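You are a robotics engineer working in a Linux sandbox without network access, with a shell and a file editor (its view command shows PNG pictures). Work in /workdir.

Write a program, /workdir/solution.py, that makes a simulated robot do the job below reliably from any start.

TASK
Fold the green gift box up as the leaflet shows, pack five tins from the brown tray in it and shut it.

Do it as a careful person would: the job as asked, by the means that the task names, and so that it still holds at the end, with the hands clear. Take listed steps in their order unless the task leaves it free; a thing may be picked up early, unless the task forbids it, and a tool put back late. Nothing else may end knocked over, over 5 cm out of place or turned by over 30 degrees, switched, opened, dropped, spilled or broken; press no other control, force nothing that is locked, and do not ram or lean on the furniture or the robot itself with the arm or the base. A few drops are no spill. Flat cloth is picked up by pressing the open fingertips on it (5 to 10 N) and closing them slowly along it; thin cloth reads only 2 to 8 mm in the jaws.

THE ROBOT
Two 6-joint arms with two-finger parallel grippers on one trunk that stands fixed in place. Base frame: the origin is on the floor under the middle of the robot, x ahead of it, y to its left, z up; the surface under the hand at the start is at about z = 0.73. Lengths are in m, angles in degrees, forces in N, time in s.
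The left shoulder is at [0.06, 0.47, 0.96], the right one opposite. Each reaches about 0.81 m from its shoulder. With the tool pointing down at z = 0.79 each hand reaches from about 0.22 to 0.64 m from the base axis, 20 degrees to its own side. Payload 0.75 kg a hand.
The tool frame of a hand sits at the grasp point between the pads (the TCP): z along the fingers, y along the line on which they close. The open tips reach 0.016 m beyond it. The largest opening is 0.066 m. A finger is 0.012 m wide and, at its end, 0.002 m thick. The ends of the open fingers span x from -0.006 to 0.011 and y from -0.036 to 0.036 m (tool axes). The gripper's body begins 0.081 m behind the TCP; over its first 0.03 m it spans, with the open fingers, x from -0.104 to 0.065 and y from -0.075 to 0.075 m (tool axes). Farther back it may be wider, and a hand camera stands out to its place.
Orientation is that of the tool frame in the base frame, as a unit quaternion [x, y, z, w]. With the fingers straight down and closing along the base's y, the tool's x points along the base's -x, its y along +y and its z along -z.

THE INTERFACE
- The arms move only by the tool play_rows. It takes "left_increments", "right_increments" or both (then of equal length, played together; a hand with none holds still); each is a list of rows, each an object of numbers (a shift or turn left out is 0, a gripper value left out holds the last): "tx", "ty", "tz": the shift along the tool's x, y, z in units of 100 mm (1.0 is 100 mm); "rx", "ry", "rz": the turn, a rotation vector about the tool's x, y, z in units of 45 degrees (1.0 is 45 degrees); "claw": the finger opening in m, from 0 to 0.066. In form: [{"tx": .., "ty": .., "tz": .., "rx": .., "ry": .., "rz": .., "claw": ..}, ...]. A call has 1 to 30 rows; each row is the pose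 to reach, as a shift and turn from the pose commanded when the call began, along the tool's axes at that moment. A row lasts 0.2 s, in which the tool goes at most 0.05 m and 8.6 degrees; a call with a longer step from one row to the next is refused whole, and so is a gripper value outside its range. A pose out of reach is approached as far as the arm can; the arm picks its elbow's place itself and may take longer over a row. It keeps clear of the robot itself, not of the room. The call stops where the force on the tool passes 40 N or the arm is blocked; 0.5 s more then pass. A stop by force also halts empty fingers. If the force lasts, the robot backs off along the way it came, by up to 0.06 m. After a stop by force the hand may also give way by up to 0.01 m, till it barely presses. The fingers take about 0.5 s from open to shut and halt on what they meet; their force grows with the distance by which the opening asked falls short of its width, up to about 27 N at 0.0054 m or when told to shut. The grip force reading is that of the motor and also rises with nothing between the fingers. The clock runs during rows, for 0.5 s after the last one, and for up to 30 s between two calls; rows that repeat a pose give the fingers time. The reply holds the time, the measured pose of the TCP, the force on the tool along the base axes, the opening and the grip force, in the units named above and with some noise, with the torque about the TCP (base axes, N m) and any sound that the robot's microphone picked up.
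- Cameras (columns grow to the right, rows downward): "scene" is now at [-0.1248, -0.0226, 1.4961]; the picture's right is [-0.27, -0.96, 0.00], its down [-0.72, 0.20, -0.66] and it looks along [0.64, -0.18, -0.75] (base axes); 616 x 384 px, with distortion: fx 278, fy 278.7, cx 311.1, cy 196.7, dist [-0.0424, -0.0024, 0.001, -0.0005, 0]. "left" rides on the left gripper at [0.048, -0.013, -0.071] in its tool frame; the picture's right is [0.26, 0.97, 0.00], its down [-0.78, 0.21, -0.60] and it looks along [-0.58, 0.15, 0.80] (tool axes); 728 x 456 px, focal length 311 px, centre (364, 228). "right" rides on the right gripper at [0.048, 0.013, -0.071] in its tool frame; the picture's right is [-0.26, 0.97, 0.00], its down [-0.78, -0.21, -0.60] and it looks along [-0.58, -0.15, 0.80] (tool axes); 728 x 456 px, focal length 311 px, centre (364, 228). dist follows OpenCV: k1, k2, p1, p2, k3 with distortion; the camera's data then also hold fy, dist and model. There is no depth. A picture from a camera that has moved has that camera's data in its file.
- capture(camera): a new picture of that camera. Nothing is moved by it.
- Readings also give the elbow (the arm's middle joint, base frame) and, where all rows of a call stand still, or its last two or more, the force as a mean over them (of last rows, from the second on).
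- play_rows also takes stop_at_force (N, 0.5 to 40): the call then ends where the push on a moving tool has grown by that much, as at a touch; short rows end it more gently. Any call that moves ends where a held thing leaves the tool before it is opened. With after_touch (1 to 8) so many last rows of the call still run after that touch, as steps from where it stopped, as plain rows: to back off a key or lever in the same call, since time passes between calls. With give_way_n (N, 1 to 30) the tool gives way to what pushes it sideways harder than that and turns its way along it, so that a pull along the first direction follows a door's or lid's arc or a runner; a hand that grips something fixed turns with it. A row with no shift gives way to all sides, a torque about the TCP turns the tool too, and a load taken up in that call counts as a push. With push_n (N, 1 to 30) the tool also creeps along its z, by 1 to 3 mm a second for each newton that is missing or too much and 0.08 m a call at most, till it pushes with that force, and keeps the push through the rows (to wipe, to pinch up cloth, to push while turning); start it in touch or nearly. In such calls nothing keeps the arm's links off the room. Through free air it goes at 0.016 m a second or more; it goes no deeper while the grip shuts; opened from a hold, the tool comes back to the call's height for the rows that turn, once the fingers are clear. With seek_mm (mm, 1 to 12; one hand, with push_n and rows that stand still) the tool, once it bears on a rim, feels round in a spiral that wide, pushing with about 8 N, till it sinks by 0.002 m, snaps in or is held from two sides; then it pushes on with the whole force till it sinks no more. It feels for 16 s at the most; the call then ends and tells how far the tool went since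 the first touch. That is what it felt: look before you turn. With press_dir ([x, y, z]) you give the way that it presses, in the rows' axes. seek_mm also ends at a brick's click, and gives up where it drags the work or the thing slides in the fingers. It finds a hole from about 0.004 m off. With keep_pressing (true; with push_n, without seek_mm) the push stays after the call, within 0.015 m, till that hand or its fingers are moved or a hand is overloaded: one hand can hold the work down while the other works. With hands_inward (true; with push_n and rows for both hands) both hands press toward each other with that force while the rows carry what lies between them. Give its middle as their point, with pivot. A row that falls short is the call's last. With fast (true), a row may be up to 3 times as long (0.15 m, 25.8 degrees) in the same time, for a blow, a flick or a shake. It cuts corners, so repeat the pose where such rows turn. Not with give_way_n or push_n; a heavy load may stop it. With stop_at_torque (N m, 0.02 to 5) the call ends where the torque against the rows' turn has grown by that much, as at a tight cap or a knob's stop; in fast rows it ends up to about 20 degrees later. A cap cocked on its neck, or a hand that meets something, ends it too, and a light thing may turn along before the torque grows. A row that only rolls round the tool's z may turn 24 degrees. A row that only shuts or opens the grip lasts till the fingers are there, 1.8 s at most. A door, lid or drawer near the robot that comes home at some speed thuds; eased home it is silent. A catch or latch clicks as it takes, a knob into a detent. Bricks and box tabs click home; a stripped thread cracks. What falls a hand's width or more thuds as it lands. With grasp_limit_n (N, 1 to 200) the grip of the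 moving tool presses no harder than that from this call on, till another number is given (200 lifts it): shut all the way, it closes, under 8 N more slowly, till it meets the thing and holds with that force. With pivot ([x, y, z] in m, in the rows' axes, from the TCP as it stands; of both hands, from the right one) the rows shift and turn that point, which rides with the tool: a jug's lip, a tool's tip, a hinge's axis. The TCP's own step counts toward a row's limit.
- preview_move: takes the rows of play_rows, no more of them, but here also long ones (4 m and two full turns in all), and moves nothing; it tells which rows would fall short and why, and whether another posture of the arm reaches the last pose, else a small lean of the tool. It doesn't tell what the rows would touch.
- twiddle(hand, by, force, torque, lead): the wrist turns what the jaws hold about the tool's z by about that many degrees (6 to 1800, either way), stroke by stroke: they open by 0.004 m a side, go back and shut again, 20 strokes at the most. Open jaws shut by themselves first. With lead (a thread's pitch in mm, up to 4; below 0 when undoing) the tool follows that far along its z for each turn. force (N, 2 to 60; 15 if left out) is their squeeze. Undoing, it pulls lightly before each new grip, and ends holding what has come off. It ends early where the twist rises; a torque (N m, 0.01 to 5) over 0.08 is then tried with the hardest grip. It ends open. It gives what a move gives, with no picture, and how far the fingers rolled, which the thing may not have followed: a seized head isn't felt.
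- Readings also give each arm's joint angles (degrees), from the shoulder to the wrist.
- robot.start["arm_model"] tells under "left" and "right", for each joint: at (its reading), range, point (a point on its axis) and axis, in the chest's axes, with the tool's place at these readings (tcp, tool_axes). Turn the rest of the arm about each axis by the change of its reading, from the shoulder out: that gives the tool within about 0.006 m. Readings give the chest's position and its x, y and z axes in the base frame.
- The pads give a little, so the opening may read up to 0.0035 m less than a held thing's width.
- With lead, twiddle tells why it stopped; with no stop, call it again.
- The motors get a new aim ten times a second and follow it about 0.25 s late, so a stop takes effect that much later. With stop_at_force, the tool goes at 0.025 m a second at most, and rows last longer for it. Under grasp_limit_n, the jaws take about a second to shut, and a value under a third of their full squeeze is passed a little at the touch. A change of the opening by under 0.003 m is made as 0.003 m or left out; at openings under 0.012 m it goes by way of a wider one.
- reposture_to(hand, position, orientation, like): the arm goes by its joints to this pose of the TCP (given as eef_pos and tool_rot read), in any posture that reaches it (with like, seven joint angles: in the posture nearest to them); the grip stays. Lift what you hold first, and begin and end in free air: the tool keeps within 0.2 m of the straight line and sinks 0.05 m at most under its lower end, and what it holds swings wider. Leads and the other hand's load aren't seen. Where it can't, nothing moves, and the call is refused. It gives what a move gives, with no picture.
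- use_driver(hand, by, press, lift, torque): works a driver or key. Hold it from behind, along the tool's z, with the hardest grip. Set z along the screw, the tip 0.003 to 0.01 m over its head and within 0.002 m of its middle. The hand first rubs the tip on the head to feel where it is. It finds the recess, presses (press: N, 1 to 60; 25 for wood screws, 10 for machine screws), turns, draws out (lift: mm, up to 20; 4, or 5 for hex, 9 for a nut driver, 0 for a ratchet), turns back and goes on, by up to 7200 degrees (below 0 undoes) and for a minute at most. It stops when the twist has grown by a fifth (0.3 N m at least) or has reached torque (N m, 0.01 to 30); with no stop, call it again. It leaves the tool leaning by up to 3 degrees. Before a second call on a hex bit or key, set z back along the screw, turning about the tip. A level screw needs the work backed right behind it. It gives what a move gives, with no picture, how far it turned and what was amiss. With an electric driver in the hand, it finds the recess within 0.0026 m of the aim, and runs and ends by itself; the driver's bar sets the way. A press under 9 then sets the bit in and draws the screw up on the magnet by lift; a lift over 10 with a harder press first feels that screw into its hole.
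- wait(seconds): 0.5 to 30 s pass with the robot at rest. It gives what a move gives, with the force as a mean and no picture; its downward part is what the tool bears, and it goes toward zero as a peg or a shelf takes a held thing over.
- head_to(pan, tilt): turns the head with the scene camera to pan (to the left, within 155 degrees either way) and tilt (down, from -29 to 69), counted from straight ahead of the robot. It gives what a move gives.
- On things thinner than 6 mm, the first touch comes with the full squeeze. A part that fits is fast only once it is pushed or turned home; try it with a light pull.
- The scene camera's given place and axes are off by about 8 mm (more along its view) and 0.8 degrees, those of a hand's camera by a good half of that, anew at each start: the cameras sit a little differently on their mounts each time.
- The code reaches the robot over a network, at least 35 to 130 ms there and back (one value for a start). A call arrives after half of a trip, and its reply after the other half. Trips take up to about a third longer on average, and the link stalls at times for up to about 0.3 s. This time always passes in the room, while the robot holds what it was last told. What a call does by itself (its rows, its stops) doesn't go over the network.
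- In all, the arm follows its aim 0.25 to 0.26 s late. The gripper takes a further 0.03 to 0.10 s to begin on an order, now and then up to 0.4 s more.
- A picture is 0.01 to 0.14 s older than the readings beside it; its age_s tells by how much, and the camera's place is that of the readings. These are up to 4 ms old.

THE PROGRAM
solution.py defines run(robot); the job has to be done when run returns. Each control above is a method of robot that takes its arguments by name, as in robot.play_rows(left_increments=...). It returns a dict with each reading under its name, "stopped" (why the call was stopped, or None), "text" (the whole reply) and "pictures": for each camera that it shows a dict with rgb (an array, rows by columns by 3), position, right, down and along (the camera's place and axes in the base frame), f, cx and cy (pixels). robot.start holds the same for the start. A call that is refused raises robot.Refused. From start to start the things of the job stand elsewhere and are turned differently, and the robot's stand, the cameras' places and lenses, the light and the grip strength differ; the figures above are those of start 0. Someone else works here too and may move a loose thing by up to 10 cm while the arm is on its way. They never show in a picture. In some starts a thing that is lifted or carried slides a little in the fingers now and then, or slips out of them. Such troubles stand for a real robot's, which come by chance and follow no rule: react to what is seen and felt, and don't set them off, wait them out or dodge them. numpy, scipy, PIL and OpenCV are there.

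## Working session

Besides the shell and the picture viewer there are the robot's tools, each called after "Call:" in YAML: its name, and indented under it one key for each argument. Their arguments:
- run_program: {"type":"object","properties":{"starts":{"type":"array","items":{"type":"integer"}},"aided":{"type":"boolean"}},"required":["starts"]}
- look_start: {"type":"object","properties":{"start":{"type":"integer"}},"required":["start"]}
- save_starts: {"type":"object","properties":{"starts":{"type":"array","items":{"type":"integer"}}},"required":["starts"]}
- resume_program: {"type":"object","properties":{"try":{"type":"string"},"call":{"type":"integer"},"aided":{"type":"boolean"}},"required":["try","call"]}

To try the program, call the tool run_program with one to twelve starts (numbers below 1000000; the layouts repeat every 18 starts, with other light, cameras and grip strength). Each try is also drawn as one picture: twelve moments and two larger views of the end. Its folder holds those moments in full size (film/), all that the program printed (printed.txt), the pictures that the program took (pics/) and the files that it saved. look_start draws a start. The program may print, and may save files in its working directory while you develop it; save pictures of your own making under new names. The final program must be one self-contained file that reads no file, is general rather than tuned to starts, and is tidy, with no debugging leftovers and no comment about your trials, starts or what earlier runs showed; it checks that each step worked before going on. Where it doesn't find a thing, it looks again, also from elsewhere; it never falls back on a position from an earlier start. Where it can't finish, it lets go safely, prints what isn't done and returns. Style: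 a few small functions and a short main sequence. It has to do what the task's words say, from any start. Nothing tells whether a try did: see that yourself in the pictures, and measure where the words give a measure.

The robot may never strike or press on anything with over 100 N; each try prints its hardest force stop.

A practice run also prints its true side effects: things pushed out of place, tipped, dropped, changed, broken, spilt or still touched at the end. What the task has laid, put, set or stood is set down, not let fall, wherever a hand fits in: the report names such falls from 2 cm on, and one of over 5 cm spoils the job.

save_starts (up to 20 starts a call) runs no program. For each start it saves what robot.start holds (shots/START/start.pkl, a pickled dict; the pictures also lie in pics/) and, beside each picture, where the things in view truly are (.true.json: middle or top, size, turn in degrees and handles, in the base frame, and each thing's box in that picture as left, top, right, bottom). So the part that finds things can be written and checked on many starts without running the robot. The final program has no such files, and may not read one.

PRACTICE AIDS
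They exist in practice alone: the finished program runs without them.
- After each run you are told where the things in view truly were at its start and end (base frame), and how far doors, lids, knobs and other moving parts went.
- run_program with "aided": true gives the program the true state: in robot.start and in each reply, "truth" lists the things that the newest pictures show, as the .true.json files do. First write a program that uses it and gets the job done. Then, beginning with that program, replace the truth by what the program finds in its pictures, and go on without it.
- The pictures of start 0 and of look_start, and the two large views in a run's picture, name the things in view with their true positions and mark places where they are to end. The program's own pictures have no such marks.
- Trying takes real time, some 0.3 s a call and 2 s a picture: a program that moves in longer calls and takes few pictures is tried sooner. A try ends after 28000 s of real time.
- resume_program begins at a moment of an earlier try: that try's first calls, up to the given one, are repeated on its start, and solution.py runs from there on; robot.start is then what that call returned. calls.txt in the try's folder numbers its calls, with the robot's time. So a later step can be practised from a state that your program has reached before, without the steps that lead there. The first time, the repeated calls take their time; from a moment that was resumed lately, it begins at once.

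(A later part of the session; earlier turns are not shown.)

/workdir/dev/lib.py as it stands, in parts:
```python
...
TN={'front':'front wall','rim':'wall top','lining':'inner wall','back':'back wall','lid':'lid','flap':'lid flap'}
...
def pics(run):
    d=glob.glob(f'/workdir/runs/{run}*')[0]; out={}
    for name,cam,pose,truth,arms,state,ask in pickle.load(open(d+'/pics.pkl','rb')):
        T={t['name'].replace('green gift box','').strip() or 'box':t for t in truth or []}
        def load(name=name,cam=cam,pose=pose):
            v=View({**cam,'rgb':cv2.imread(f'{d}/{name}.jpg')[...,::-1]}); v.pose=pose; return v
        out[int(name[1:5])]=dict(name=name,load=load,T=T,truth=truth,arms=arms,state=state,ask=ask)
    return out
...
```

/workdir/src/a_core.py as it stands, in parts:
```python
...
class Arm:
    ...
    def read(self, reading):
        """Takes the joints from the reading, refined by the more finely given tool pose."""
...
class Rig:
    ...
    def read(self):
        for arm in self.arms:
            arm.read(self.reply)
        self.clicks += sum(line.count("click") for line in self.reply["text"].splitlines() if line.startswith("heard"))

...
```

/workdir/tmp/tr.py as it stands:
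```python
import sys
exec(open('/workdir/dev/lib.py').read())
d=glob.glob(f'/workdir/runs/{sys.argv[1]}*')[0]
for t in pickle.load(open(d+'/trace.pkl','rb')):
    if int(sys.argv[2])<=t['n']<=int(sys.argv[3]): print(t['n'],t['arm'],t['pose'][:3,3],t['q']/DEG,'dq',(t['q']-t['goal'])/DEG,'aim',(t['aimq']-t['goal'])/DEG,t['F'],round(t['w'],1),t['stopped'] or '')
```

```bash
cd /workdir && cat tmp/ed.py; python3 tmp/tr.py 057_start7 455 500 | cut -c1-230; sed -n '/MARK ears/,/MARK front/p' runs/057_start7/printed.txt | cut -c1-170 | head -120
```

```text
def sub(f,a,b):
    f=f if '/' in f else __import__('glob').glob(f'/workdir/src/{f}_*.py')[0]
    s=open(f).read(); assert s.count(a)==1,(f,a,s.count(a)); open(f,'w').write(s.replace(a,b))
def fn(name,new):
    "replace a top-level function"
    import glob,re
    for f in glob.glob('/workdir/src/*.py'):
        s=open(f).read(); m=re.search(r'^def '+name+r'\(.*?(?=\n\n\n|\n*\Z)',s,re.S|re.M)
        if m: open(f,'w').write(s[:m.start()]+new.strip('\n')+s[m.end():]); return
    raise KeyError(name)
455 left [319.3 172.2 847. ] [-31.   12.3 124.4 -51.5  39.4 -74.9] dq [-0.1 -0.1 -0.1  0.1 -0.2 -0.1] aim [ 0.1 -0.6  0.1  0.1 -0.1  0. ] [7.2, -5.0, -3.8] 65.9 
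458 left [318.1 174.1 746.1] [-30.8  29.4 125.2 -73.3  31.9 -47.5] dq [-0.2 -0.2 -0.   0.6 -0.4 -0.5] aim [ 0.1  0.6 -0.4 -0.1 -0.3  0.1] [-4.8, 4.1, 4.7] 20.2 
459 left [317.1 175.5 735.6] [-30.8  31.2 125.1 -75.6  31.4 -44.3] dq [-0.1 -0.3  0.2  0.7 -0.5 -0.2] aim [ 0.1  1.   0.2  0.2 -1.   0.2] [-9.7, 8.0, 18.3] 20.2 
460 left [317.6 175.1 735.5] [-30.8  31.2 125.1 -76.   31.4 -43.9] dq [-0.1 -0.2  0.2  0.3 -0.5  0.2] aim [ 0.1  1.3  0.4  0.4 -1.5  0.2] [-3.7, 6.1, 19.7] 20.2 
461 left [317.6 175.1 735.4] [-30.9  31.2 125.1 -76.   31.3 -43.9] dq [-0.2 -0.2  0.2  0.3 -0.7  0.2] aim [ 0.1  1.6  0.6  0.7 -2.1  0.2] [-4.3, 5.6, 25.3] 20.2 
462 right [264.9  28.8 840.6] [69.3 41.9 65.1 -9.5 69.3 63.8] dq [ 0.1  0.   0.3 -0.2 -0.3 -0.3] aim [ 0.2 -0.2 -0.4  0.5 -0.4 -0.4] [-2.6, -6.1, 1.2] 65.8 
465 right [300.9 -10.6 754.7] [60.6 40.1 88.6 -0.4 36.  54.9] dq [-0.2 -0.1  0.   0.   0.2 -0.1] aim [-0.  -0.2 -0.4  0.7 -0.4 -0.5] [-4.4, -8.7, 3.1] 25.8 
466 right [299.7  -1.2 760. ] [61.1 40.  87.8 -0.2 35.5 55.3] dq [ 0.4  0.  -0.8  0.2 -0.5  0.3] aim [ 0.  -1.6 -0.4  0.8  0.1 -0.5] [5.4, 13.2, -6.7] 2.2 
467 right [298.5   4.8 773.9] [63.1 41.8 79.8 -5.4 47.3 59.6] dq [-0.2  0.2  0.3 -0.2 -0.4 -0.1] aim [ 0.2 -0.2 -0.4  0.5  0.1 -0.3] [-4.1, -8.2, -2.1] 1.9 
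468 right [296.8  14.  790.5] [64.4 43.1 73.3 -7.  55.4 60.8] dq [-0.2  0.4  0.  -0.1 -0.  -0.2] aim [ 0.4 -0.3 -0.6  0.6  0.1 -0.3] [-3.6, -11.3, -3.0] 1.9 
469 right [296.6  14.8 791.7] [64.5 43.1 73.1 -7.1 55.7 60.8] dq [-0.1  0.4 -0.2 -0.2  0.3 -0.2] aim [ 0.7 -1.1 -0.7  0.6  0.1 -0.3] [-0.1, -2.5, -5.9] 1.9 
470 right [293.   30.8 807.7] [66.  45.5 65.1 -8.  63.1 61.7] dq [-0.2 -0.3  0.8  0.2 -0.8 -0.2] aim [ 0.9 -1.3 -0.9  0.6  0.2 -0.3] [-3.2, -13.2, -10.1] 1.9 
471 right [290.2  44.5 814.2] [67.5 50.2 54.6 -9.4 72.  62.3] dq [-0.1 -0.   0.5 -0.2  0.2  0. ] aim [ 1.  -1.4 -0.9  0.6  0.3 -0.3] [-5.7, -19.3, -10.2] 1.9 
473 right [295.2  15.2 793.3] [64.4 42.9 73.2 -6.4 55.7 60.6] dq [-0.3  0.1  0.3  0.4 -0.1 -0.4] aim [ 0.  -1.7  0.3  1.5 -0.4 -0.7] [6.8, 13.0, -2.6] 1.9 
474 right [286.5   9.1 821.4] [64.7 39.1 74.3 -5.5 59.2 60. ] dq [-0.1  0.5  0.3  0.7  0.  -0.5] aim [ 0.2 -1.6  0.3  1.5  0.1 -0.7] [6.2, 13.3, -4.0] 39.8 
475 right [306.3 -36.2 779.6] [ 49.3  32.4 111.7  98.8  24.4 -44.6] dq [-0.1 -0.2 -0.1 -0.1 -0.3  0.3] aim [ 0.1 -0.2 -0.4  1.5  0.5 -0.7] [-4.4, -5.4, 4.2] 65.9 
476 right [302.1 -11.9 780.4] [ 52.1  34.  107.7  95.2  22.2 -38.5] dq [-0.2 -0.1  0.3  0.5 -0.5 -0.7] aim [ 0.2 -0.2 -0.4  0.6 -0.1 -0.3] [-4.5, -7.2, 4.4] 65.9 
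477 right [296.2  15.5 788.8] [ 55.   35.  103.   86.5  20.5 -26.9] dq [-0.  -0.2  0.4  0.5 -0.5 -0.6] aim [ 0.5 -0.2 -0.5  0.6 -0.1 -0.3] [-4.5, -8.7, 4.1] 65.8 
478 right [292.3  42.8 791.4] [ 57.3  37.3  97.4  77.3  19.6 -15.9] dq [-0.1 -0.1  0.1 -0.3 -0.2 -0.3] aim [ 0.7 -0.2 -0.6  0.7 -0.2 -0.3] [-3.6, -9.7, 4.7] 59.5 
479 right [289.4  59.8 787.2] [60.6 39.8 88.9 35.8 21.6 26.5] dq [-0.  -0.  -0.1  0.1 -0.4 -0.1] aim [ 0.8 -0.2 -0.6  0.7 -0.2 -0.3] [-5.0, -10.1, 4.2] 64.5 
480 right [285.8  75.4 786. ] [65.2 46.2 70.6  2.2 43.1 58.3] dq [-0.  -0.1 -0.   0.3 -0.5 -0.1] aim [ 0.9 -0.2 -0.5  0.7 -0.2 -0.3] [-3.7, -12.5, 5.3] 48.5 
481 right [284.7  81.5 785.2] [67.8 52.5 56.5 -5.6 58.7 63.6] dq [ 0.3 -0.6 -0.3 -0.3 -0.4  0.7] aim [ 0.9 -0.1 -0.4  0.7  0.  -0.3] [-2.6, -10.1, 7.5] 44.5 
482 right [284.7  81.3 784.9] [67.8 52.6 56.5 -5.6 58.7 63.6] dq [ 0.3 -0.6 -0.3 -0.3 -0.4  0.7] aim [ 0.7  0.2  0.3  0.7  0.4 -0.3] [3.4, 6.3, 9.2] 44.5 
483 right [284.8  80.3 784.6] [67.8 52.6 56.5 -5.6 59.  64. ] dq [ 0.3 -0.6 -0.4 -0.4 -0.1  1.1] aim [ 0.5  0.4  0.6  0.8  0.8 -0.3] [0.9, -1.0, 11.5] 45.0 
484 right [284.2  82.1 783.9] [68.9 57.7 46.  -8.  69.3 64.3] dq [ 0.2 -1.2 -0.7  0.3  0.5  0.6] aim [ 0.3  0.6  0.8  0.9  0.8 -0.3] [-4.9, -10.4, 18.8] 41.6 
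485 right [284.2  81.9 783.4] [69.  58.  45.6 -8.3 69.7 64.3] dq [ 0.3 -1.  -1.1 -0.   0.9  0.6] aim [ 0.   0.6  0.7  0.8  0.6 -0.3] [0.3, 1.6, 20.3] 41.3 
486 right [284.2  81.9 783. ] [69.  58.  45.6 -8.3 69.7 64.2] dq [ 0.3 -0.9 -1.1 -0.   0.9  0.5] aim [-0.2  0.6  0.7  0.7  0.4 -0.3] [-2.5, -1.6, 22.9] 40.6 
487 right [284.6  80.2 782.3] [69.2 59.2 43.3 -9.  72.1 64.2] dq [ 0.1 -2.1 -0.   0.2  0.6  0.4] aim [-0.5  0.6  0.6  0.7  0.2 -0.3] [-10.5, -20.1, 27.4] 37.0 
488 right [284.5  80.3 780.5] [69.2 59.6 42.9 -9.1 72.3 64.2] dq [0. 0. 0. 0. 0. 0.] aim [ 0.  0. -0.  0.  0. -0.] [2.8, 8.4, 0.2] 38.7 stopped in row 1 (right hand): the force on the tool passed its limit at 40 N (the readings ar
492 left [317.3 173.9 739.6] [-31.2  30.4 125.1 -74.4  31.2 -46.1] dq [-0.1  0.3 -0.1  0.5 -0.1 -0.3] aim [ 0.1 -0.6  0.3  0.   0.3 -0. ] [3.2, -2.7, -8.2] 65.4 
493 right [283.9  82.  794.1] [69.2 58.7 42.  -8.7 73.8 63.5] dq [ 0.  -0.4 -0.6  0.5  0.6 -0.6] aim [ 0.2 -1.9 -0.4  0.8  0.2 -0.6] [1.9, 5.8, -5.6] 65.9 
494 left [316.6 174.  859.4] [-31.3  10.2 123.9 -47.5  41.1 -78.7] dq [-0.1  0.   0.1  0.1 -0.1  0.3] aim [ 0.  -0.5 -0.8  0.2  0.5 -0. ] [-1.1, 0.4, -6.0] 65.4 
495 left [ 331.   557.2 1018.9] [ 17.7 -10.4 106.1   1.8  84.2  47.2] dq [ 0.1  0.2  0.  -1.  -0.   0.1] aim [ 0.1 -0.4 -1.1 -0.2  0.6  0.2] [-0.4, -0.6, -5.4] 65.4 
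496 right [277.6  65.3 866.6] [68.6 47.7 49.3 -6.8 76.3 61.5] dq [ 0.1 -1.   0.5  1.5 -0.3 -0.6] aim [ 0.  -1.8  0.3  1.6  0.2 -0.7] [8.0, 19.2, -1.5] 65.9 
497 right [ 329.2 -552.9 1017.4] [-16.2  -9.8 105.7   3.9  86.8 -45.7] dq [-0.8 -0.2  0.7  2.9 -0.1 -1.7] aim [ 0.  -0.8  0.3  1.6  0.2 -0.7] [9.3, -2.5, 1.9] 65.9 
499 left [340.3  53.9 919.7] [-54.8  32.3  66.6   2.7  81.1 -63.3] dq [-0.2  0.6 -0.3  0.3 -0.1 -0. ] aim [-0.1  0.7 -1.1  0.   0.1 -0.1] [-7.9, 11.4, -1.7] 65.4 
MARK ears call 411 t 659.5
 412 see [325. 257.   1.] near side=69/77
. choose left 1  room 11.0 [  0.  58. -55.]
 415 see [323. 256.   1.] near side=70/77
.  423 sq     [[-41.0, -0.2], [18.4, 2.8]] w 59.5 g 8.6 F [  6 -19  19] 
.  424 sq     [[-33.8, 6.3], [20.1, 2.4]] w 54.1 g 14.8 F [  6 -17  25] 
.  425 sq     [[-23.1, 13.3], [24.4, 3.0]] w 48.6 g 7.1 F [  3 -13  26] 
.  426 sq     [[-19.6, 22.9], [24.4, 3.1]] w 48.2 g 6.6 F [ 1 -6 31] 
ATTEMPT FAILED 427 the left arm: stopped in row 11 (left hand): the force on the tool passed its limit at 42 N (the readings are from after the stop); the commanded pose 
 432 see [323. 282.   1.] err [-1.2  0.6 -0.1] mis [1.6] lining=9/12 near side=70/77
. choose left 1  room 12.0 [  0.  56. -53.]
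 435 see [324. 282.   1.] near side=70/77
.  436 in     [[-51.1, 0.3], [-13.5, 8.9]] w 38.6 g 0.1 F [ 1 -3  6] 
.  439 roll   [[-17.9, 41.7], [-16.0, 40.6]] w 2.2 g 27.2 F [ 6 -3 -1] 
 444 see [328. 248.   1.] lining=54/54 near side=71/77
SLIDE [327.9 247.9   1.1] -> [319.  162.5  10. ]
. choose left 5  room 23.0 [   0.   55. -121.]
. 447 see [328. 247.   2.] 
.  448 in     [[-9.1, 32.7], [8.1, 34.5]] w 17.3 g 0.0 F [ 2 -2  2] 
. 454 see [320. 163.  10.] 
. choose left 2 (0, 10, 75, 35) room 18.0 [-55.  38. -74.]
. 457 see [319. 164.  10.] 
. choose right 0  room 1.0 [-12.  65.  66.]
. 464 see [322. 163.  10.] 
.  465 in     [[-31.3, 21.8], [-6.1, 27.5]] w 25.8 g 0.1 F [-4 -9  3] 
Setback: the right arm: stopped in row 1 (right hand): the force on the tool passed its limit at 40 N (the readings are from after the stop); the commanded pose is now th
491 back [0.336, 0.169, 0.731] 10.0 0 FW=91 IW=98 LBE=82 LFE=91 LS=80 RFE=92 RS=80 WT=7
 498 see [322. 176.   8.] front=46/nan rim=5/nan lining=42/nan
. choose left 1 (0, 0) room 27.0 [  0.  81. -64.]
 501 see [319. 176.   8.] front=39/51 rim=24/1 lining=32/53
SLIDE [319.4 176.    8.3] -> [315.  162.5  30. ]
. choose left 2  room 22.0 [-0. 54. 48.]
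 504 see [320. 176.   8.] lining=33/53 far front ear=78/83
.  505 in     [[-9.5, 31.7], [7.4, 33.7]] w 17.0 g 0.0 F [ 3 -1  4] 
 511 see [317. 163.  29.] front=43/51 rim=25/1 lining=34/53
. choose left 2 (0, 10, 75, 45) room 15.0 [-97.  28. -49.]
 514 see [315. 163.  29.] err [-3.4  2.   0.4] mis [1.2] front=41/51 lining=36/53
. choose right 0  room 6.0 [-18.  49.  48.]
 519 see [322. 161.  29.] err [-0.   1.6  0.3] mis [1.6] front=42/51 rim=28/1 lining=37/53
Setback: the front wall is not between the fingers
546 back [0.335, 0.168, 0.731] 29.0 0 FW=90 IW=126 LBE=82 LFE=90 LS=87 RBE=83 RS=87 WT=28
 553 see [313. 173.  30.] err [-1.3  3.2 -0.1] mis [1.2] front=2/nan rim=38/nan lining=73/nan
. choose left 1 (0, 0) room 22.0 [  0.  84. -82.]
 556 see [313. 170.  30.] front=50/52 rim=14/13 lining=42/74
. choose left 1 (0, 10, 75, 45) room 15.0 [-100.   28.  -47.]
 559 see [311. 171.  30.] err [-3.4  1.8  0.1] mis [1.8] front=47/52 lining=44/74
. choose right 0  room 5.0 [-18.  49.  47.]
 566 see [314. 175.  30.] err [-2.5  6.6  0.3] mis [4.1] front=41/52 rim=20/13 lining=48/74
Setback: the front wall is not between the fingers
593 back [0.328, 0.169, 0.731] 30.0 0 FW=89 IW=120 LBE=79 LFE=90 LS=84 RBE=83 RFE=90 RS=84 WT=6
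 600 see [324. 153.  31.] front=35/nan rim=8/nan lining=66/nan far back ear=83/68
. choose left 12 (135, 15) room 35.0 [ 12.  63. 128.]
 603 see [322. 154.  31.] front=23/52 rim=20/6 lining=66/74 near back ear=79/67 far back ear=83/68
SLIDE [322.  153.8  31.2] -> [315.  171.5  27.5]
. choose left 0  room 22.0 [-0. 57. 18.]
 606 see [322. 154.  31.] front=25/52 rim=21/6 lining=67/74 near back ear=79/67 far back ear=82/68
.  607 in     [[-9.2, 31.3], [7.8, 32.6]] w 17.1 g 0.1 F [ 2 -2  3] 
 613 see [318. 171.  28.] err [-2.8  1.4 -1. ] mis [0.8] front=33/51 rim=26/6 far back ear=81/68
. choose left 2 (0, 10, 75, 45) room 17.0 [-95.  30. -49.]
 616 see [319. 172.  28.] err [-1.9  2.5 -0.5] mis [2.] front=35/51 near back ear=79/67 far back ear=81/68
. choose right 0  room 4.0 [-18.  50.  49.]
 623 see [321. 170.  28.] err [-0.7  1.4  0.3] mis [3.] front=38/51 rim=26/6 near back ear=79/67 far back ear=81/68
. choose left 6 (68, -86.5, 70, 20, 48) room 24.0 [ -23.   39. -118.]
.  649 crest  [67, -84, 56, 0, 2, 3] w 1.9 g 0.2 F [-4  4 20] 
.  654 top    [-31, -85, 33, 0, -2, 2] w 8.6 g 10.3 F [ 1 -2  6] 
   !! 655 heard: click, click
.  655 top    [-32, -85, 31, 0, -2, 0] w 9.1 g 9.1 F [ 6 12 10] 
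.  656 top    [-34, -85, 28, -3, -2, -3] w 9.4 g 6.4 F [4 8 8] 
.  657 top    [-39, -86, 21, -7, -3, -10] w 9.4 g 6.6 F [2 6 8] 
.  658 top    [-40, -87, 20, -8, -4, -10] w 8.5 g 27.0 F [ -6 -15   1] 
663 back [0.335, 0.177, 0.732] 29.0 0 FW=90 IW=98 LBE=67 LFE=90 LS=89 RBE=68 RFE=90 RS=89 WT=82
 670 see [338. 168.  30.] front=88/nan near back ear=79/67 far back ear=80/68
MARK front call 670 t 1045.3
```

```bash
cd /workdir && cat dev/lib.py | head -60; ls runs/057_start7/*back* ; python3 - <<'E'
import cv2,numpy as np,glob
fs=sorted(glob.glob('runs/057_start7/v*back.jpg'))[:9]
ims=[cv2.resize(cv2.imread(f),(640,400)) for f in fs]
cv2.imwrite('tmp/a.jpg',np.vstack([np.hstack(ims[i:i+3]) for i in (0,3,6)]))
E
```

```text
import glob,pickle,json
exec(''.join(open(f).read() for f in sorted(glob.glob('/workdir/src/*.py'))))
np.set_printoptions(suppress=True,linewidth=200,precision=1)
def start(s): return pickle.load(open(f'/workdir/shots/{s}/start.pkl','rb'))
def things(s):
    T={}
    for f in glob.glob(f'/workdir/shots/{s}/pics/*.true.json'):
        for t in json.load(open(f))['things']:
            if t['name']=='tin': T.setdefault('tins',set()).add(tuple(t['centre']))
            else: T.setdefault(t['name'],t)
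    return T
TN={'front':'front wall','rim':'wall top','lining':'inner wall','back':'back wall','lid':'lid','flap':'lid flap'}
for _a,_b in(('near','left'),('far','right')):
    for _n in('side','front ear','back ear'): TN[f'{_a} {_n}']=f'{_b} {_n}'
    TN[f'{_a} wing']=f'{_b} lid wing'
def pics(run):
    d=glob.glob(f'/workdir/runs/{run}*')[0]; out={}
    for name,cam,pose,truth,arms,state,ask in pickle.load(open(d+'/pics.pkl','rb')):
        T={t['name'].replace('green gift box','').strip() or 'box':t for t in truth or []}
        def load(name=name,cam=cam,pose=pose):
            v=View({**cam,'rgb':cv2.imread(f'{d}/{name}.jpg')[...,::-1]}); v.pose=pose; return v
        out[int(name[1:5])]=dict(name=name,load=load,T=T,truth=truth,arms=arms,state=state,ask=ask)
    return out
def mkbox(state,T=None,off=(-4,-2,0)):
    b=Box((0,0,0)); b.state.update(state)
    if T:
        if 'box' in T: b.state.update(x=T['box']['centre'][0]*1000+off[0],y=T['box']['centre'][1]*1000+off[1],yaw=T['box']['yaw']+off[2])
        b.state.update({k:T[TN[k]]['now'] for k in TN if TN[k] in T})
    return b
def overlay(view,*boxes,text=''):
    im=np.ascontiguousarray(view.rgb.astype(np.uint8)[...,::-1])
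    for b,c in zip(boxes,((0,0,255),(255,255,0),(255,0,255))):
        for n,f in b.frames().items():
            cv2.polylines(im,[(view.project(apply(f,edge_points(PANELS[n][1],4)[0]))*16).astype(np.int32)],True,c,1,cv2.LINE_AA,4)
    if im.shape[1]>700: im=np.ascontiguousarray(im[::-1,::-1])
    im=cv2.resize(im,(728,456)); cv2.putText(im,text,(5,18),0,0.6,(0,255,255),2); return im
def montage(ims,cols=3,sc=0.66):
    ims=[cv2.resize(i,None,fx=sc,fy=sc,interpolation=cv2.INTER_AREA) for i in ims]; ims+=[ims[0]*0]*(-len(ims)%cols)
    cv2.imwrite('/workdir/tmp/a.jpg',np.vstack([np.hstack(ims[i:i+cols]) for i in range(0,len(ims),cols)]))
runs/057_start7/v0489_left_back.jpg
runs/057_start7/v0490_right_back.jpg
runs/057_start7/v0491_scene_back.jpg
runs/057_start7/v0544_left_back.jpg
runs/057_start7/v0545_right_back.jpg
runs/057_start7/v0546_scene_back.jpg
runs/057_start7/v0591_left_back.jpg
runs/057_start7/v0592_right_back.jpg
runs/057_start7/v0593_scene_back.jpg
runs/057_start7/v0661_left_back.jpg
runs/057_start7/v0662_right_back.jpg
runs/057_start7/v0663_scene_back.jpg
runs/057_start7/v0919_left_back.jpg
runs/057_start7/v0920_right_back.jpg
runs/057_start7/v0921_scene_back.jpg
```

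View /workdir/tmp/a.jpg

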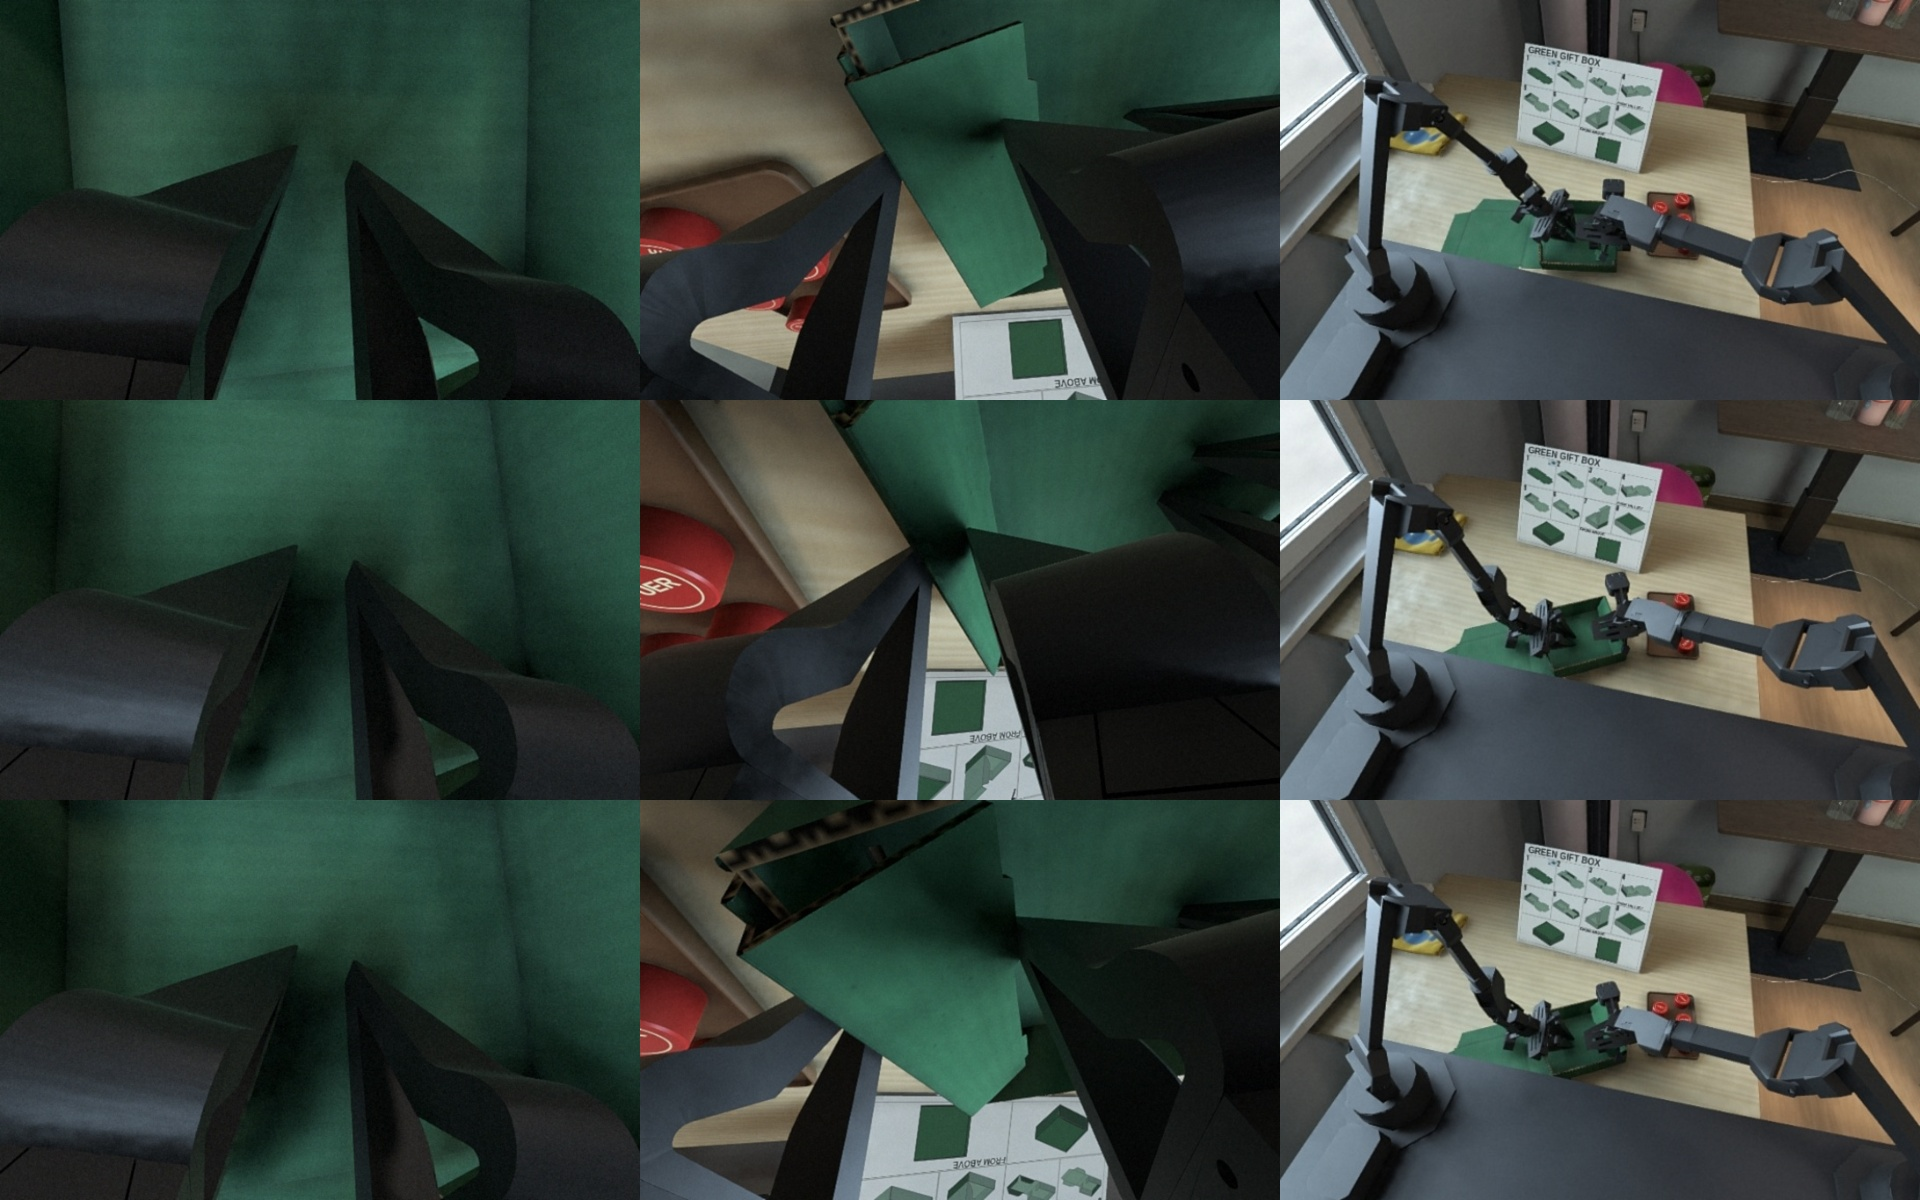

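```bash
cd /workdir && cat > tmp/t12.py <<'E'
import sys
exec(open('/workdir/dev/lib.py').read())
P=pics(sys.argv[1])
for n,p in P.items():
    if int(sys.argv[2])<=n<=int(sys.argv[3]) and 'box' in p['T'] and p['state']:
        b=p['T']['box']; s=p['state']
        print(n,p['name'][6:],b['centre'],b['yaw'],b.get('tilt'),'est',np.array([s['x'],s['y'],s['yaw']]),{k:round(p['T'][TN[k]]['now']) for k in ('front','rim','lining') if TN[k] in p['T']})
E
python3 tmp/t12.py 057_start7 440 600; python3 tmp/tr.py 057_start7 520 593 | grep right | cut -c1-200
```

```text
443 left_s [0.341, 0.257, 0.731] 1.0 0 est [323.6 281.6   0.8] {'front': 1, 'rim': 1, 'lining': 54}
444 scene_s [0.341, 0.257, 0.731] 1.0 0 est [323.6 281.6   0.8] {'front': 1, 'rim': 1, 'lining': 54}
446 left_s [0.341, 0.257, 0.731] 1.0 0 est [327.9 247.9   1.1] {'front': 1, 'rim': 1}
447 scene_s [0.341, 0.257, 0.731] 1.0 0 est [327.9 247.9   1.1] {'front': 1, 'rim': 1}
453 left_s [0.334, 0.172, 0.732] 10.0 0 est [318.1 162.4  10.2] {}
454 scene_s [0.334, 0.172, 0.732] 10.0 0 est [318.1 162.4  10.2] {}
456 left_s [0.334, 0.172, 0.732] 10.0 0 est [319.9 163.3  10.5] {'front': 0, 'rim': 1}
457 scene_s [0.334, 0.172, 0.732] 10.0 0 est [319.9 163.3  10.5] {'front': 0, 'rim': 1}
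463 right_s [0.335, 0.171, 0.731] 10.0 0 est [319.5 164.   10.1] {'front': 0, 'lining': 54}
464 scene_s [0.335, 0.171, 0.731] 10.0 0 est [319.5 164.   10.1] {'front': 0, 'lining': 54}
489 left_back [0.336, 0.169, 0.731] 10.0 0 est [322.4 162.9   9.9] {'front': 91, 'rim': 7, 'lining': 98}
490 right_back [0.336, 0.169, 0.731] 10.0 0 est [322.4 162.9   9.9] {'front': 91, 'rim': 7, 'lining': 98}
491 scene_back [0.336, 0.169, 0.731] 10.0 0 est [322.4 162.9   9.9] {'front': 91, 'rim': 7, 'lining': 98}
498 scene_s [0.334, 0.185, 0.732] 8.0 0 est [322.4 162.9   9.9] {}
500 left_s [0.334, 0.185, 0.732] 8.0 0 est [322.  175.9   8.3] {'front': 51, 'rim': 1, 'lining': 53}
501 scene_s [0.334, 0.185, 0.732] 8.0 0 est [322.  175.9   8.3] {'front': 51, 'rim': 1, 'lining': 53}
503 left_s [0.334, 0.185, 0.732] 8.0 0 est [319.4 176.    8.3] {'lining': 53}
504 scene_s [0.334, 0.185, 0.732] 8.0 0 est [319.4 176.    8.3] {'lining': 53}
510 left_s [0.331, 0.171, 0.732] 29.0 0 est [314.7 163.7  29.3] {'front': 51, 'rim': 1, 'lining': 53}
511 scene_s [0.331, 0.171, 0.732] 29.0 0 est [314.7 163.7  29.3] {'front': 51, 'rim': 1, 'lining': 53}
513 left_s [0.331, 0.171, 0.732] 29.0 0 est [316.8 162.9  28.7] {'front': 51, 'lining': 53}
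514 scene_s [0.331, 0.171, 0.732] 29.0 0 est [316.8 162.9  28.7] {'front': 51, 'lining': 53}
518 right_s [0.334, 0.169, 0.731] 29.0 0 est [315.3 163.5  29.3] {'front': 51, 'rim': 1, 'lining': 53}
519 scene_s [0.334, 0.169, 0.731] 29.0 0 est [315.3 163.5  29.3] {'front': 51, 'rim': 1, 'lining': 53}
544 left_back [0.335, 0.168, 0.731] 29.0 0 est [321.7 161.1  29.2] {'front': 90, 'rim': 28, 'lining': 126}
545 right_back [0.335, 0.168, 0.731] 29.0 0 est [321.7 161.1  29.2] {'front': 90, 'rim': 28, 'lining': 126}
546 scene_back [0.335, 0.168, 0.731] 29.0 0 est [321.7 161.1  29.2] {'front': 90, 'rim': 28, 'lining': 126}
553 scene_s [0.327, 0.179, 0.732] 30.0 0 est [321.7 161.1  29.2] {}
555 left_s [0.327, 0.179, 0.732] 30.0 0 est [313.4 172.7  29.8] {'front': 52, 'rim': 13, 'lining': 74}
556 scene_s [0.327, 0.179, 0.732] 30.0 0 est [313.4 172.7  29.8] {'front': 52, 'rim': 13, 'lining': 74}
558 left_s [0.327, 0.179, 0.732] 30.0 0 est [313.5 170.2  30.4] {'front': 52, 'lining': 74}
559 scene_s [0.327, 0.179, 0.732] 30.0 0 est [313.5 170.2  30.4] {'front': 52, 'lining': 74}
565 right_s [0.329, 0.178, 0.731] 30.0 0 est [311.3 171.3  30. ] {'front': 52, 'rim': 13, 'lining': 74}
566 scene_s [0.329, 0.178, 0.731] 30.0 0 est [311.3 171.3  30. ] {'front': 52, 'rim': 13, 'lining': 74}
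591 left_back [0.328, 0.169, 0.731] 30.0 0 est [314.2 175.   30.2] {'front': 89, 'rim': 6, 'lining': 119}
592 right_back [0.328, 0.169, 0.731] 30.0 0 est [314.2 175.   30.2] {'front': 89, 'rim': 6, 'lining': 119}
593 scene_back [0.328, 0.169, 0.731] 30.0 0 est [314.2 175.   30.2] {'front': 89, 'rim': 6, 'lining': 120}
600 scene_s [0.336, 0.161, 0.732] 31.0 0 est [314.2 175.   30.2] {}
520 right [371.5  -4.7 803.9] [ 43.2  39.1  93.6  77.4  35.  -38.5] dq [ 0.3 -0.9 -0.1  1.2  0.2 -0.4] aim [ 0.2  0.1 -0.6  1.  -0.1 -0.4] [-1.4, -1.5, 3.8] 65.9 
521 right [343.7  44.1 798.1] [ 50.   42.1  88.3  74.1  30.3 -29.9] dq [-0.1 -0.7  0.1  0.1 -0.1 -0.2] aim [ 0.2  0.3 -0.6 -0.2 -0.3  0.1] [-6.6, -9.4, 4.4] 59.8 
522 right [343.5  44.3 796.4] [ 50.1  42.3  88.1  73.7  30.3 -29.3] dq [-0.1 -0.4 -0.1 -0.3 -0.1  0.4] aim [ 0.4  0.5 -0.4 -0.4 -0.4  0. ] [-3.9, -7.1, 5.4] 60.0 
523 right [342.7  43.7 794.7] [ 50.1  42.4  88.1  73.2  30.3 -28.9] dq [-0.  -0.3 -0.1 -0.7 -0.1  0.8] aim [ 0.5  0.7 -0.1 -0.6 -0.5  0. ] [-2.4, -4.4, 3.6] 59.8 
524 right [333.6  55.1 786.5] [54.2 43.1 84.3 51.  26.6 -7.4] dq [-0.  -0.3  0.6  0.2 -0.3  0.1] aim [ 0.6  0.8  0.  -0.5 -0.4  0. ] [-4.6, -8.3, 4.5] 65.1 
525 right [325.4  69.4 786.1] [60.8 45.8 73.4  7.3 35.  32.4] dq [ 0.  -0.4  0.4  0.3 -0.  -0.1] aim [ 0.6  0.8 -0.1 -0.3 -0.1  0.1] [-6.2, -12.7, 3.5] 49.1 
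526 right [322.9  76.  783.8] [64.4 49.4 65.2 -7.1 44.6 43.2] dq [ 0.3 -0.7  0.1  0.3 -0.2 -0. ] aim [ 0.5  0.9 -0.1 -0.1 -0.5  0.1] [-6.0, -14.5, 7.5] 44.0 
527 right [323.   76.1 782.7] [64.4 49.5 65.2 -7.4 44.5 43.4] dq [ 0.3 -0.5  0.   0.1 -0.2  0.2] aim [ 0.2  1.   0.  -0.2 -0.5  0.1] [-3.4, -7.3, 9.9] 44.2 
528 right [323.2  76.  782.2] [64.4 49.6 65.1 -7.4 44.5 43.1] dq [ 0.3 -0.5 -0.   0.1 -0.2 -0.1] aim [-0.2  1.   0.  -0.2 -0.6  0.1] [-3.6, -4.3, 8.9] 44.2 
529 right [322.8  77.7 781.3] [ 66.3  52.2  59.8 -13.5  51.   46.6] dq [ 0.4 -1.2  0.   0.   0.1 -0.1] aim [-0.5  1.  -0.  -0.2 -0.7  0.1] [-11.8, -21.7, 19.7] 39.0 
530 right [325.2  78.6 780. ] [ 66.2  52.5  59.6 -13.6  50.5  46.8] dq [ 0.3 -0.9 -0.2 -0.1 -0.4  0.1] aim [-0.9  0.9 -0.4 -0.3 -1.3  0.1] [-9.5, -13.9, 13.3] 39.4 
531 right [326.6  79.1 778.3] [ 66.   52.7  59.5 -13.5  50.2  46.3] dq [ 0.1 -0.7 -0.3  0.  -0.7 -0.3] aim [-1.1  0.9 -0.4 -0.4 -1.3  0.1] [-8.5, -11.7, 10.4] 38.7 
532 right [332.7  76.3 773.4] [ 65.9  54.1  57.7 -15.2  51.7  47.4] dq [-0.5 -0.9 -0.4  0.2 -0.7 -0.1] aim [-1.3  1.  -0.1 -0.4 -0.8  0.1] [-8.0, -13.3, 13.4] 29.8 
533 right [333.1  76.1 772.5] [ 66.   54.2  57.7 -15.8  51.7  47.8] dq [-0.4 -0.8 -0.4 -0.4 -0.7  0.2] aim [-0.9  1.   0.1 -0.3 -0.6  0.1] [-0.9, 1.2, 11.2] 29.4 
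534 right [333.1  75.6 772. ] [ 66.   54.3  57.7 -15.8  51.8  48.1] dq [-0.4 -0.7 -0.4 -0.4 -0.6  0.5] aim [-0.6  1.   0.2 -0.1 -0.2  0.1] [1.3, 2.4, 9.4] 29.1 
535 right [333.9  74.7 771.3] [ 65.9  54.3  57.9 -15.7  51.7  47.9] dq [-0.3 -1.  -0.9 -0.2  0.2  0.2] aim [-0.3  1.1  0.5  0.  -0.5  0.1] [2.1, 5.7, 16.9] 25.4 
536 right [334.3  74.  771.4] [ 65.8  54.1  58.2 -15.8  51.5  47.9] dq [-0.4 -1.2 -0.6 -0.2 -0.   0.2] aim [ 0.   1.1  0.5  0.1 -0.4  0.1] [2.8, 4.0, 16.2] 23.8 
537 right [334.4  73.7 770.9] [ 65.8  54.1  58.3 -15.9  51.4  47.9] dq [-0.4 -1.1 -0.5 -0.3 -0.1  0.2] aim [ 0.4  1.1  0.5  0.2 -0.5  0.1] [0.9, -0.3, 15.6] 23.4 
538 right [335.   72.6 770.6] [ 65.7  53.7  59.2 -16.   50.5  48.2] dq [-0.2 -1.4 -0.5 -0.3 -0.   0.5] aim [ 0.8  0.6  0.5  0.3 -0.5  0.1] [4.1, 5.2, 17.1] 20.3 
539 right [335.4  71.9 770.6] [ 65.6  53.5  59.7 -16.   50.   48.1] dq [-0.3 -1.7 -0.  -0.3 -0.5  0.4] aim [ 1.   0.6  0.5  0.3 -0.6  0.1] [4.5, 4.3, 16.8] 19.0 
540 right [335.5  71.2 770.4] [ 65.6  53.4  59.8 -16.   50.1  47.9] dq [-0.3 -1.7  0.  -0.3 -0.4  0.2] aim [ 1.2  0.5  0.4  0.3 -0.8  0.1] [-3.4, -15.1, 16.7] 17.8 
541 right [336.3  70.5 770.4] [ 65.5  53.4  59.9 -16.   50.1  47.8] dq [-0.3 -1.8 -0.4 -0.2  0.1  0.1] aim [ 1.5  0.5  0.4  0.4 -1.1  0.1] [0.5, -4.4, 21.0] 15.7 
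542 right [336.5  70.4 770.2] [ 65.5  53.4  60.  -16.1  50.   47.7] dq [-0.3 -1.8 -0.3 -0.3 -0.  -0. ] aim [ 1.8  0.5  0.3  0.4 -1.4  0.1] [-0.5, -8.1, 22.6] 14.9 
543 right [336.8  70.2 769.8] [ 65.4  53.2  60.4 -16.1  49.4  47.6] dq [-0.3 -1.9  0.1 -0.3 -0.6 -0.1] aim [ 2.   0.4  0.2  0.4 -1.7  0.2] [-2.1, -11.4, 20.5] 14.6 
548 right [333.7  77.9 780.7] [ 65.9  52.6  59.7 -15.7  49.5  47.3] dq [ 0.1 -0.3 -0.4  0.3 -0.  -0.1] aim [ 0.1 -1.3 -0.6  0.5  0.1 -0.3] [4.4, 9.0, -5.3] 65.8 
551 right [332.4  79.5 861.7] [ 66.   46.3  55.8 -13.4  59.1  44. ] dq [ 0.1 -0.1 -0.1  0.1  0.1  0.2] aim [ 0.2 -1.3 -0.6  0.6  0.  -0.3] [1.2, 0.1, -5.4] 65.8 
552 right [ 329.8 -558.1 1016.5] [-16.3  -9.3 105.3   2.8  86.8 -45.3] dq [-0.9  0.4  0.3  1.7 -0.1 -1.3] aim [ 0.1 -0.4  0.1  0.6  0.2 -0.3] [8.7, -2.3, 1.3] 65.8 
564 right [315.9  35.9 846.4] [ 65.8  38.9  72.  -15.   53.4  45. ] dq [ 0.5 -0.8  0.2 -0.6 -0.2  0.2] aim [ 0.4  0.3 -0.7 -0.7 -0.5  0.3] [-5.8, -11.1, 0.6] 65.8 
567 right [365.6  11.8 801.1] [ 44.9  40.8  90.4  74.4  34.9 -34.9] dq [ 0.3 -0.4 -0.5  0.2  0.3  0.1] aim [ 0.2  0.5 -0.6  0.4 -0.2 -0. ] [-0.6, -1.5, 2.5] 65.8 
568 right [334.9  59.3 795.6] [ 51.6  43.7  85.4  71.3  30.7 -26.4] dq [ 0.1 -0.4  0.1 -0.1  0.1  0.1] aim [ 0.2  0.6 -0.7 -0.4 -0.3  0.2] [-5.6, -9.1, 3.9] 59.8 
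569 right [331.4  70.8 787.7] [55.3 44.9 80.5 48.  27.6 -4.1] dq [-0.2 -0.  -0.1 -0.1 -0.2  0.2] aim [ 0.1  0.7 -0.6 -0.5 -0.5  0.2] [-7.2, -10.3, 3.7] 65.0 
570 right [326.4  78.8 783.5] [61.3 47.9 69.4  6.1 37.4 33.5] dq [-0.6  0.  -0.  -0.5  0.6  0.4] aim [ 0.3  0.7 -0.5 -0.5  0.2  0.2] [-8.0, -16.9, 1.8] 52.0 
571 right [325.9  79.8 784.1] [61.4 48.  69.2  6.1 37.5 33.6] dq [-0.5  0.  -0.2 -0.5  0.7  0.6] aim [ 0.9  0.7 -0.6 -0.4 -0.1  0.2] [-6.4, -16.4, 1.7] 52.2 
572 right [325.4  80.7 784.5] [61.5 48.  69.1  5.8 37.5 34. ] dq [-0.3  0.1 -0.3 -0.8  0.7  1. ] aim [ 1.4  0.7 -0.7 -0.3 -0.2  0.3] [-2.4, -12.2, 2.6] 52.3 
573 right [320.4  89.7 782.4] [65.3 52.  60.3 -7.3 46.9 43.9] dq [ 0.1 -0.2 -0.6 -0.2  0.1  1.1] aim [ 1.8  0.7 -0.7 -0.1 -0.5  0.3] [-7.3, -19.3, 6.7] 51.7 
574 right [320.4  89.7 782.4] [65.3 52.  60.2 -7.5 47.1 44. ] dq [ 0.2 -0.1 -0.7 -0.3  0.2  1.1] aim [ 1.7  0.9 -0.5 -0.1 -0.2  0.3] [0.6, -6.0, 9.0] 51.5 
575 right [320.8  88.8 782.2] [65.3 52.  60.3 -7.7 47.2 44.1] dq [ 0.2 -0.1 -0.7 -0.6  0.4  1.2] aim [ 1.7  1.  -0.  -0.1  0.1  0.3] [0.3, -7.1, 7.7] 51.5 
576 right [320.3  89.4 779.6] [ 67.   54.9  54.6 -13.2  53.8  46.7] dq [ 0.1 -0.8 -0.5 -0.2  0.6  0.8] aim [1.7 1.2 0.2 0.1 0.2 0.3] [-3.2, -14.1, 13.6] 51.4 
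577 right [320.3  89.8 779.1] [ 67.1  55.   54.5 -13.5  53.8  46.7] dq [ 0.2 -0.7 -0.6 -0.5  0.6  0.8] aim [ 1.6  1.3  0.2  0.2 -0.   0.3] [-1.0, -7.5, 16.9] 51.4 
578 right [320.1  91.  778.5] [ 67.2  55.3  54.1 -13.5  53.8  46.4] dq [ 0.3 -0.5 -0.9 -0.5  0.6  0.5] aim [ 1.5  1.3  0.1  0.1 -0.3  0.3] [-0.6, -3.2, 15.1] 51.5 
579 right [319.2  93.1 775.3] [ 67.9  56.3  53.1 -15.5  54.4  47.1] dq [ 0.5 -1.2 -0.2 -0.7 -0.4  0.4] aim [ 1.4  1.3  0.1  0.1 -0.4  0.3] [-3.2, -13.9, 17.4] 51.2 
580 right [319.3  93.1 774. ] [ 67.9  56.5  52.8 -15.6  54.6  46.9] dq [ 0.5 -0.9 -0.4 -0.8 -0.2  0.2] aim [ 1.1  1.3  0.1  0.  -0.4  0.3] [-5.1, -14.7, 16.0] 51.0 
581 right [319.7  93.  772.8] [ 67.9  56.7  52.7 -15.6  54.5  46.8] dq [ 0.5 -0.7 -0.5 -0.8 -0.3  0.1] aim [ 0.8  1.3  0.1 -0.  -0.3  0.3] [-3.3, -9.5, 14.9] 50.9 
582 right [319.9  92.6 769.8] [ 67.8  56.9  53.  -15.7  54.   46.8] dq [ 0.6 -0.8 -0.9 -0.7  0.2 -0. ] aim [ 0.4  1.3  0.4 -0.1 -0.7  0.3] [-0.1, 1.4, 17.8] 50.2 
583 right [320.1  92.5 767.6] [ 67.8  56.9  53.4 -15.7  53.3  46.6] dq [ 0.6 -0.7 -0.5 -0.7 -0.5 -0.2] aim [ 0.   1.3  0.4 -0.2 -0.5  0.3] [1.9, 7.1, 15.1] 49.8 
584 right [320.3  92.2 766.5] [ 67.7  56.9  53.6 -15.6  53.1  46.6] dq [ 0.5 -0.7 -0.3 -0.6 -0.8 -0.2] aim [-0.4  1.4  0.5 -0.2 -0.2  0.2] [2.8, 12.4, 14.1] 49.6 
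585 right [320.5  92.1 764.9] [ 67.7  56.9  54.  -15.7  52.5  46.8] dq [ 0.7 -0.6 -1.1 -0.6 -0.3 -0. ] aim [-0.7  0.9  0.6 -0.2  0.2  0.2] [6.1, 22.8, 9.8] 49.3 
586 right [320.3  91.3 763.7] [ 67.7  56.8  54.5 -15.8  52.1  47.1] dq [ 0.7 -0.7 -0.6 -0.7 -0.7  0.3] aim [-1.3  1.   0.8 -0.3  1.   0.2] [6.7, 23.4, 6.7] 49.0 
587 right [319.4  88.2 761.6] [ 67.6  56.7  54.8 -15.5  52.6  47.1] dq [ 0.7 -0.7 -0.3 -0.4 -0.3  0.3] aim [-1.9  1.1  1.  -0.4  1.5  0.2] [2.1, 20.4, 7.8] 48.5 
588 right [318.8  86.1 758.7] [ 67.6  56.9  55.  -15.5  52.7  47.2] dq [ 0.8 -0.6 -0.6 -0.3  0.4  0.4] aim [-2.4  1.2  1.  -0.5  1.6  0.1] [1.4, 19.8, 6.3] 47.4 
589 right [318.9  85.1 757. ] [ 67.5  57.   55.  -15.4  52.8  47.1] dq [ 0.7 -0.4 -0.6 -0.2  0.5  0.2] aim [-3.1  1.1  1.  -0.6  1.6  0.1] [0.8, 18.5, 7.8] 46.6 
590 right [319.3  81.9 751.5] [ 67.4  57.3  55.4 -15.6  52.7  47.1] dq [ 0.6 -0.1 -0.3 -0.4  0.4  0.3] aim [-3.7  1.1  1.  -0.8  1.5  0.1] [-0.9, 17.5, 3.0] 44.2 
```

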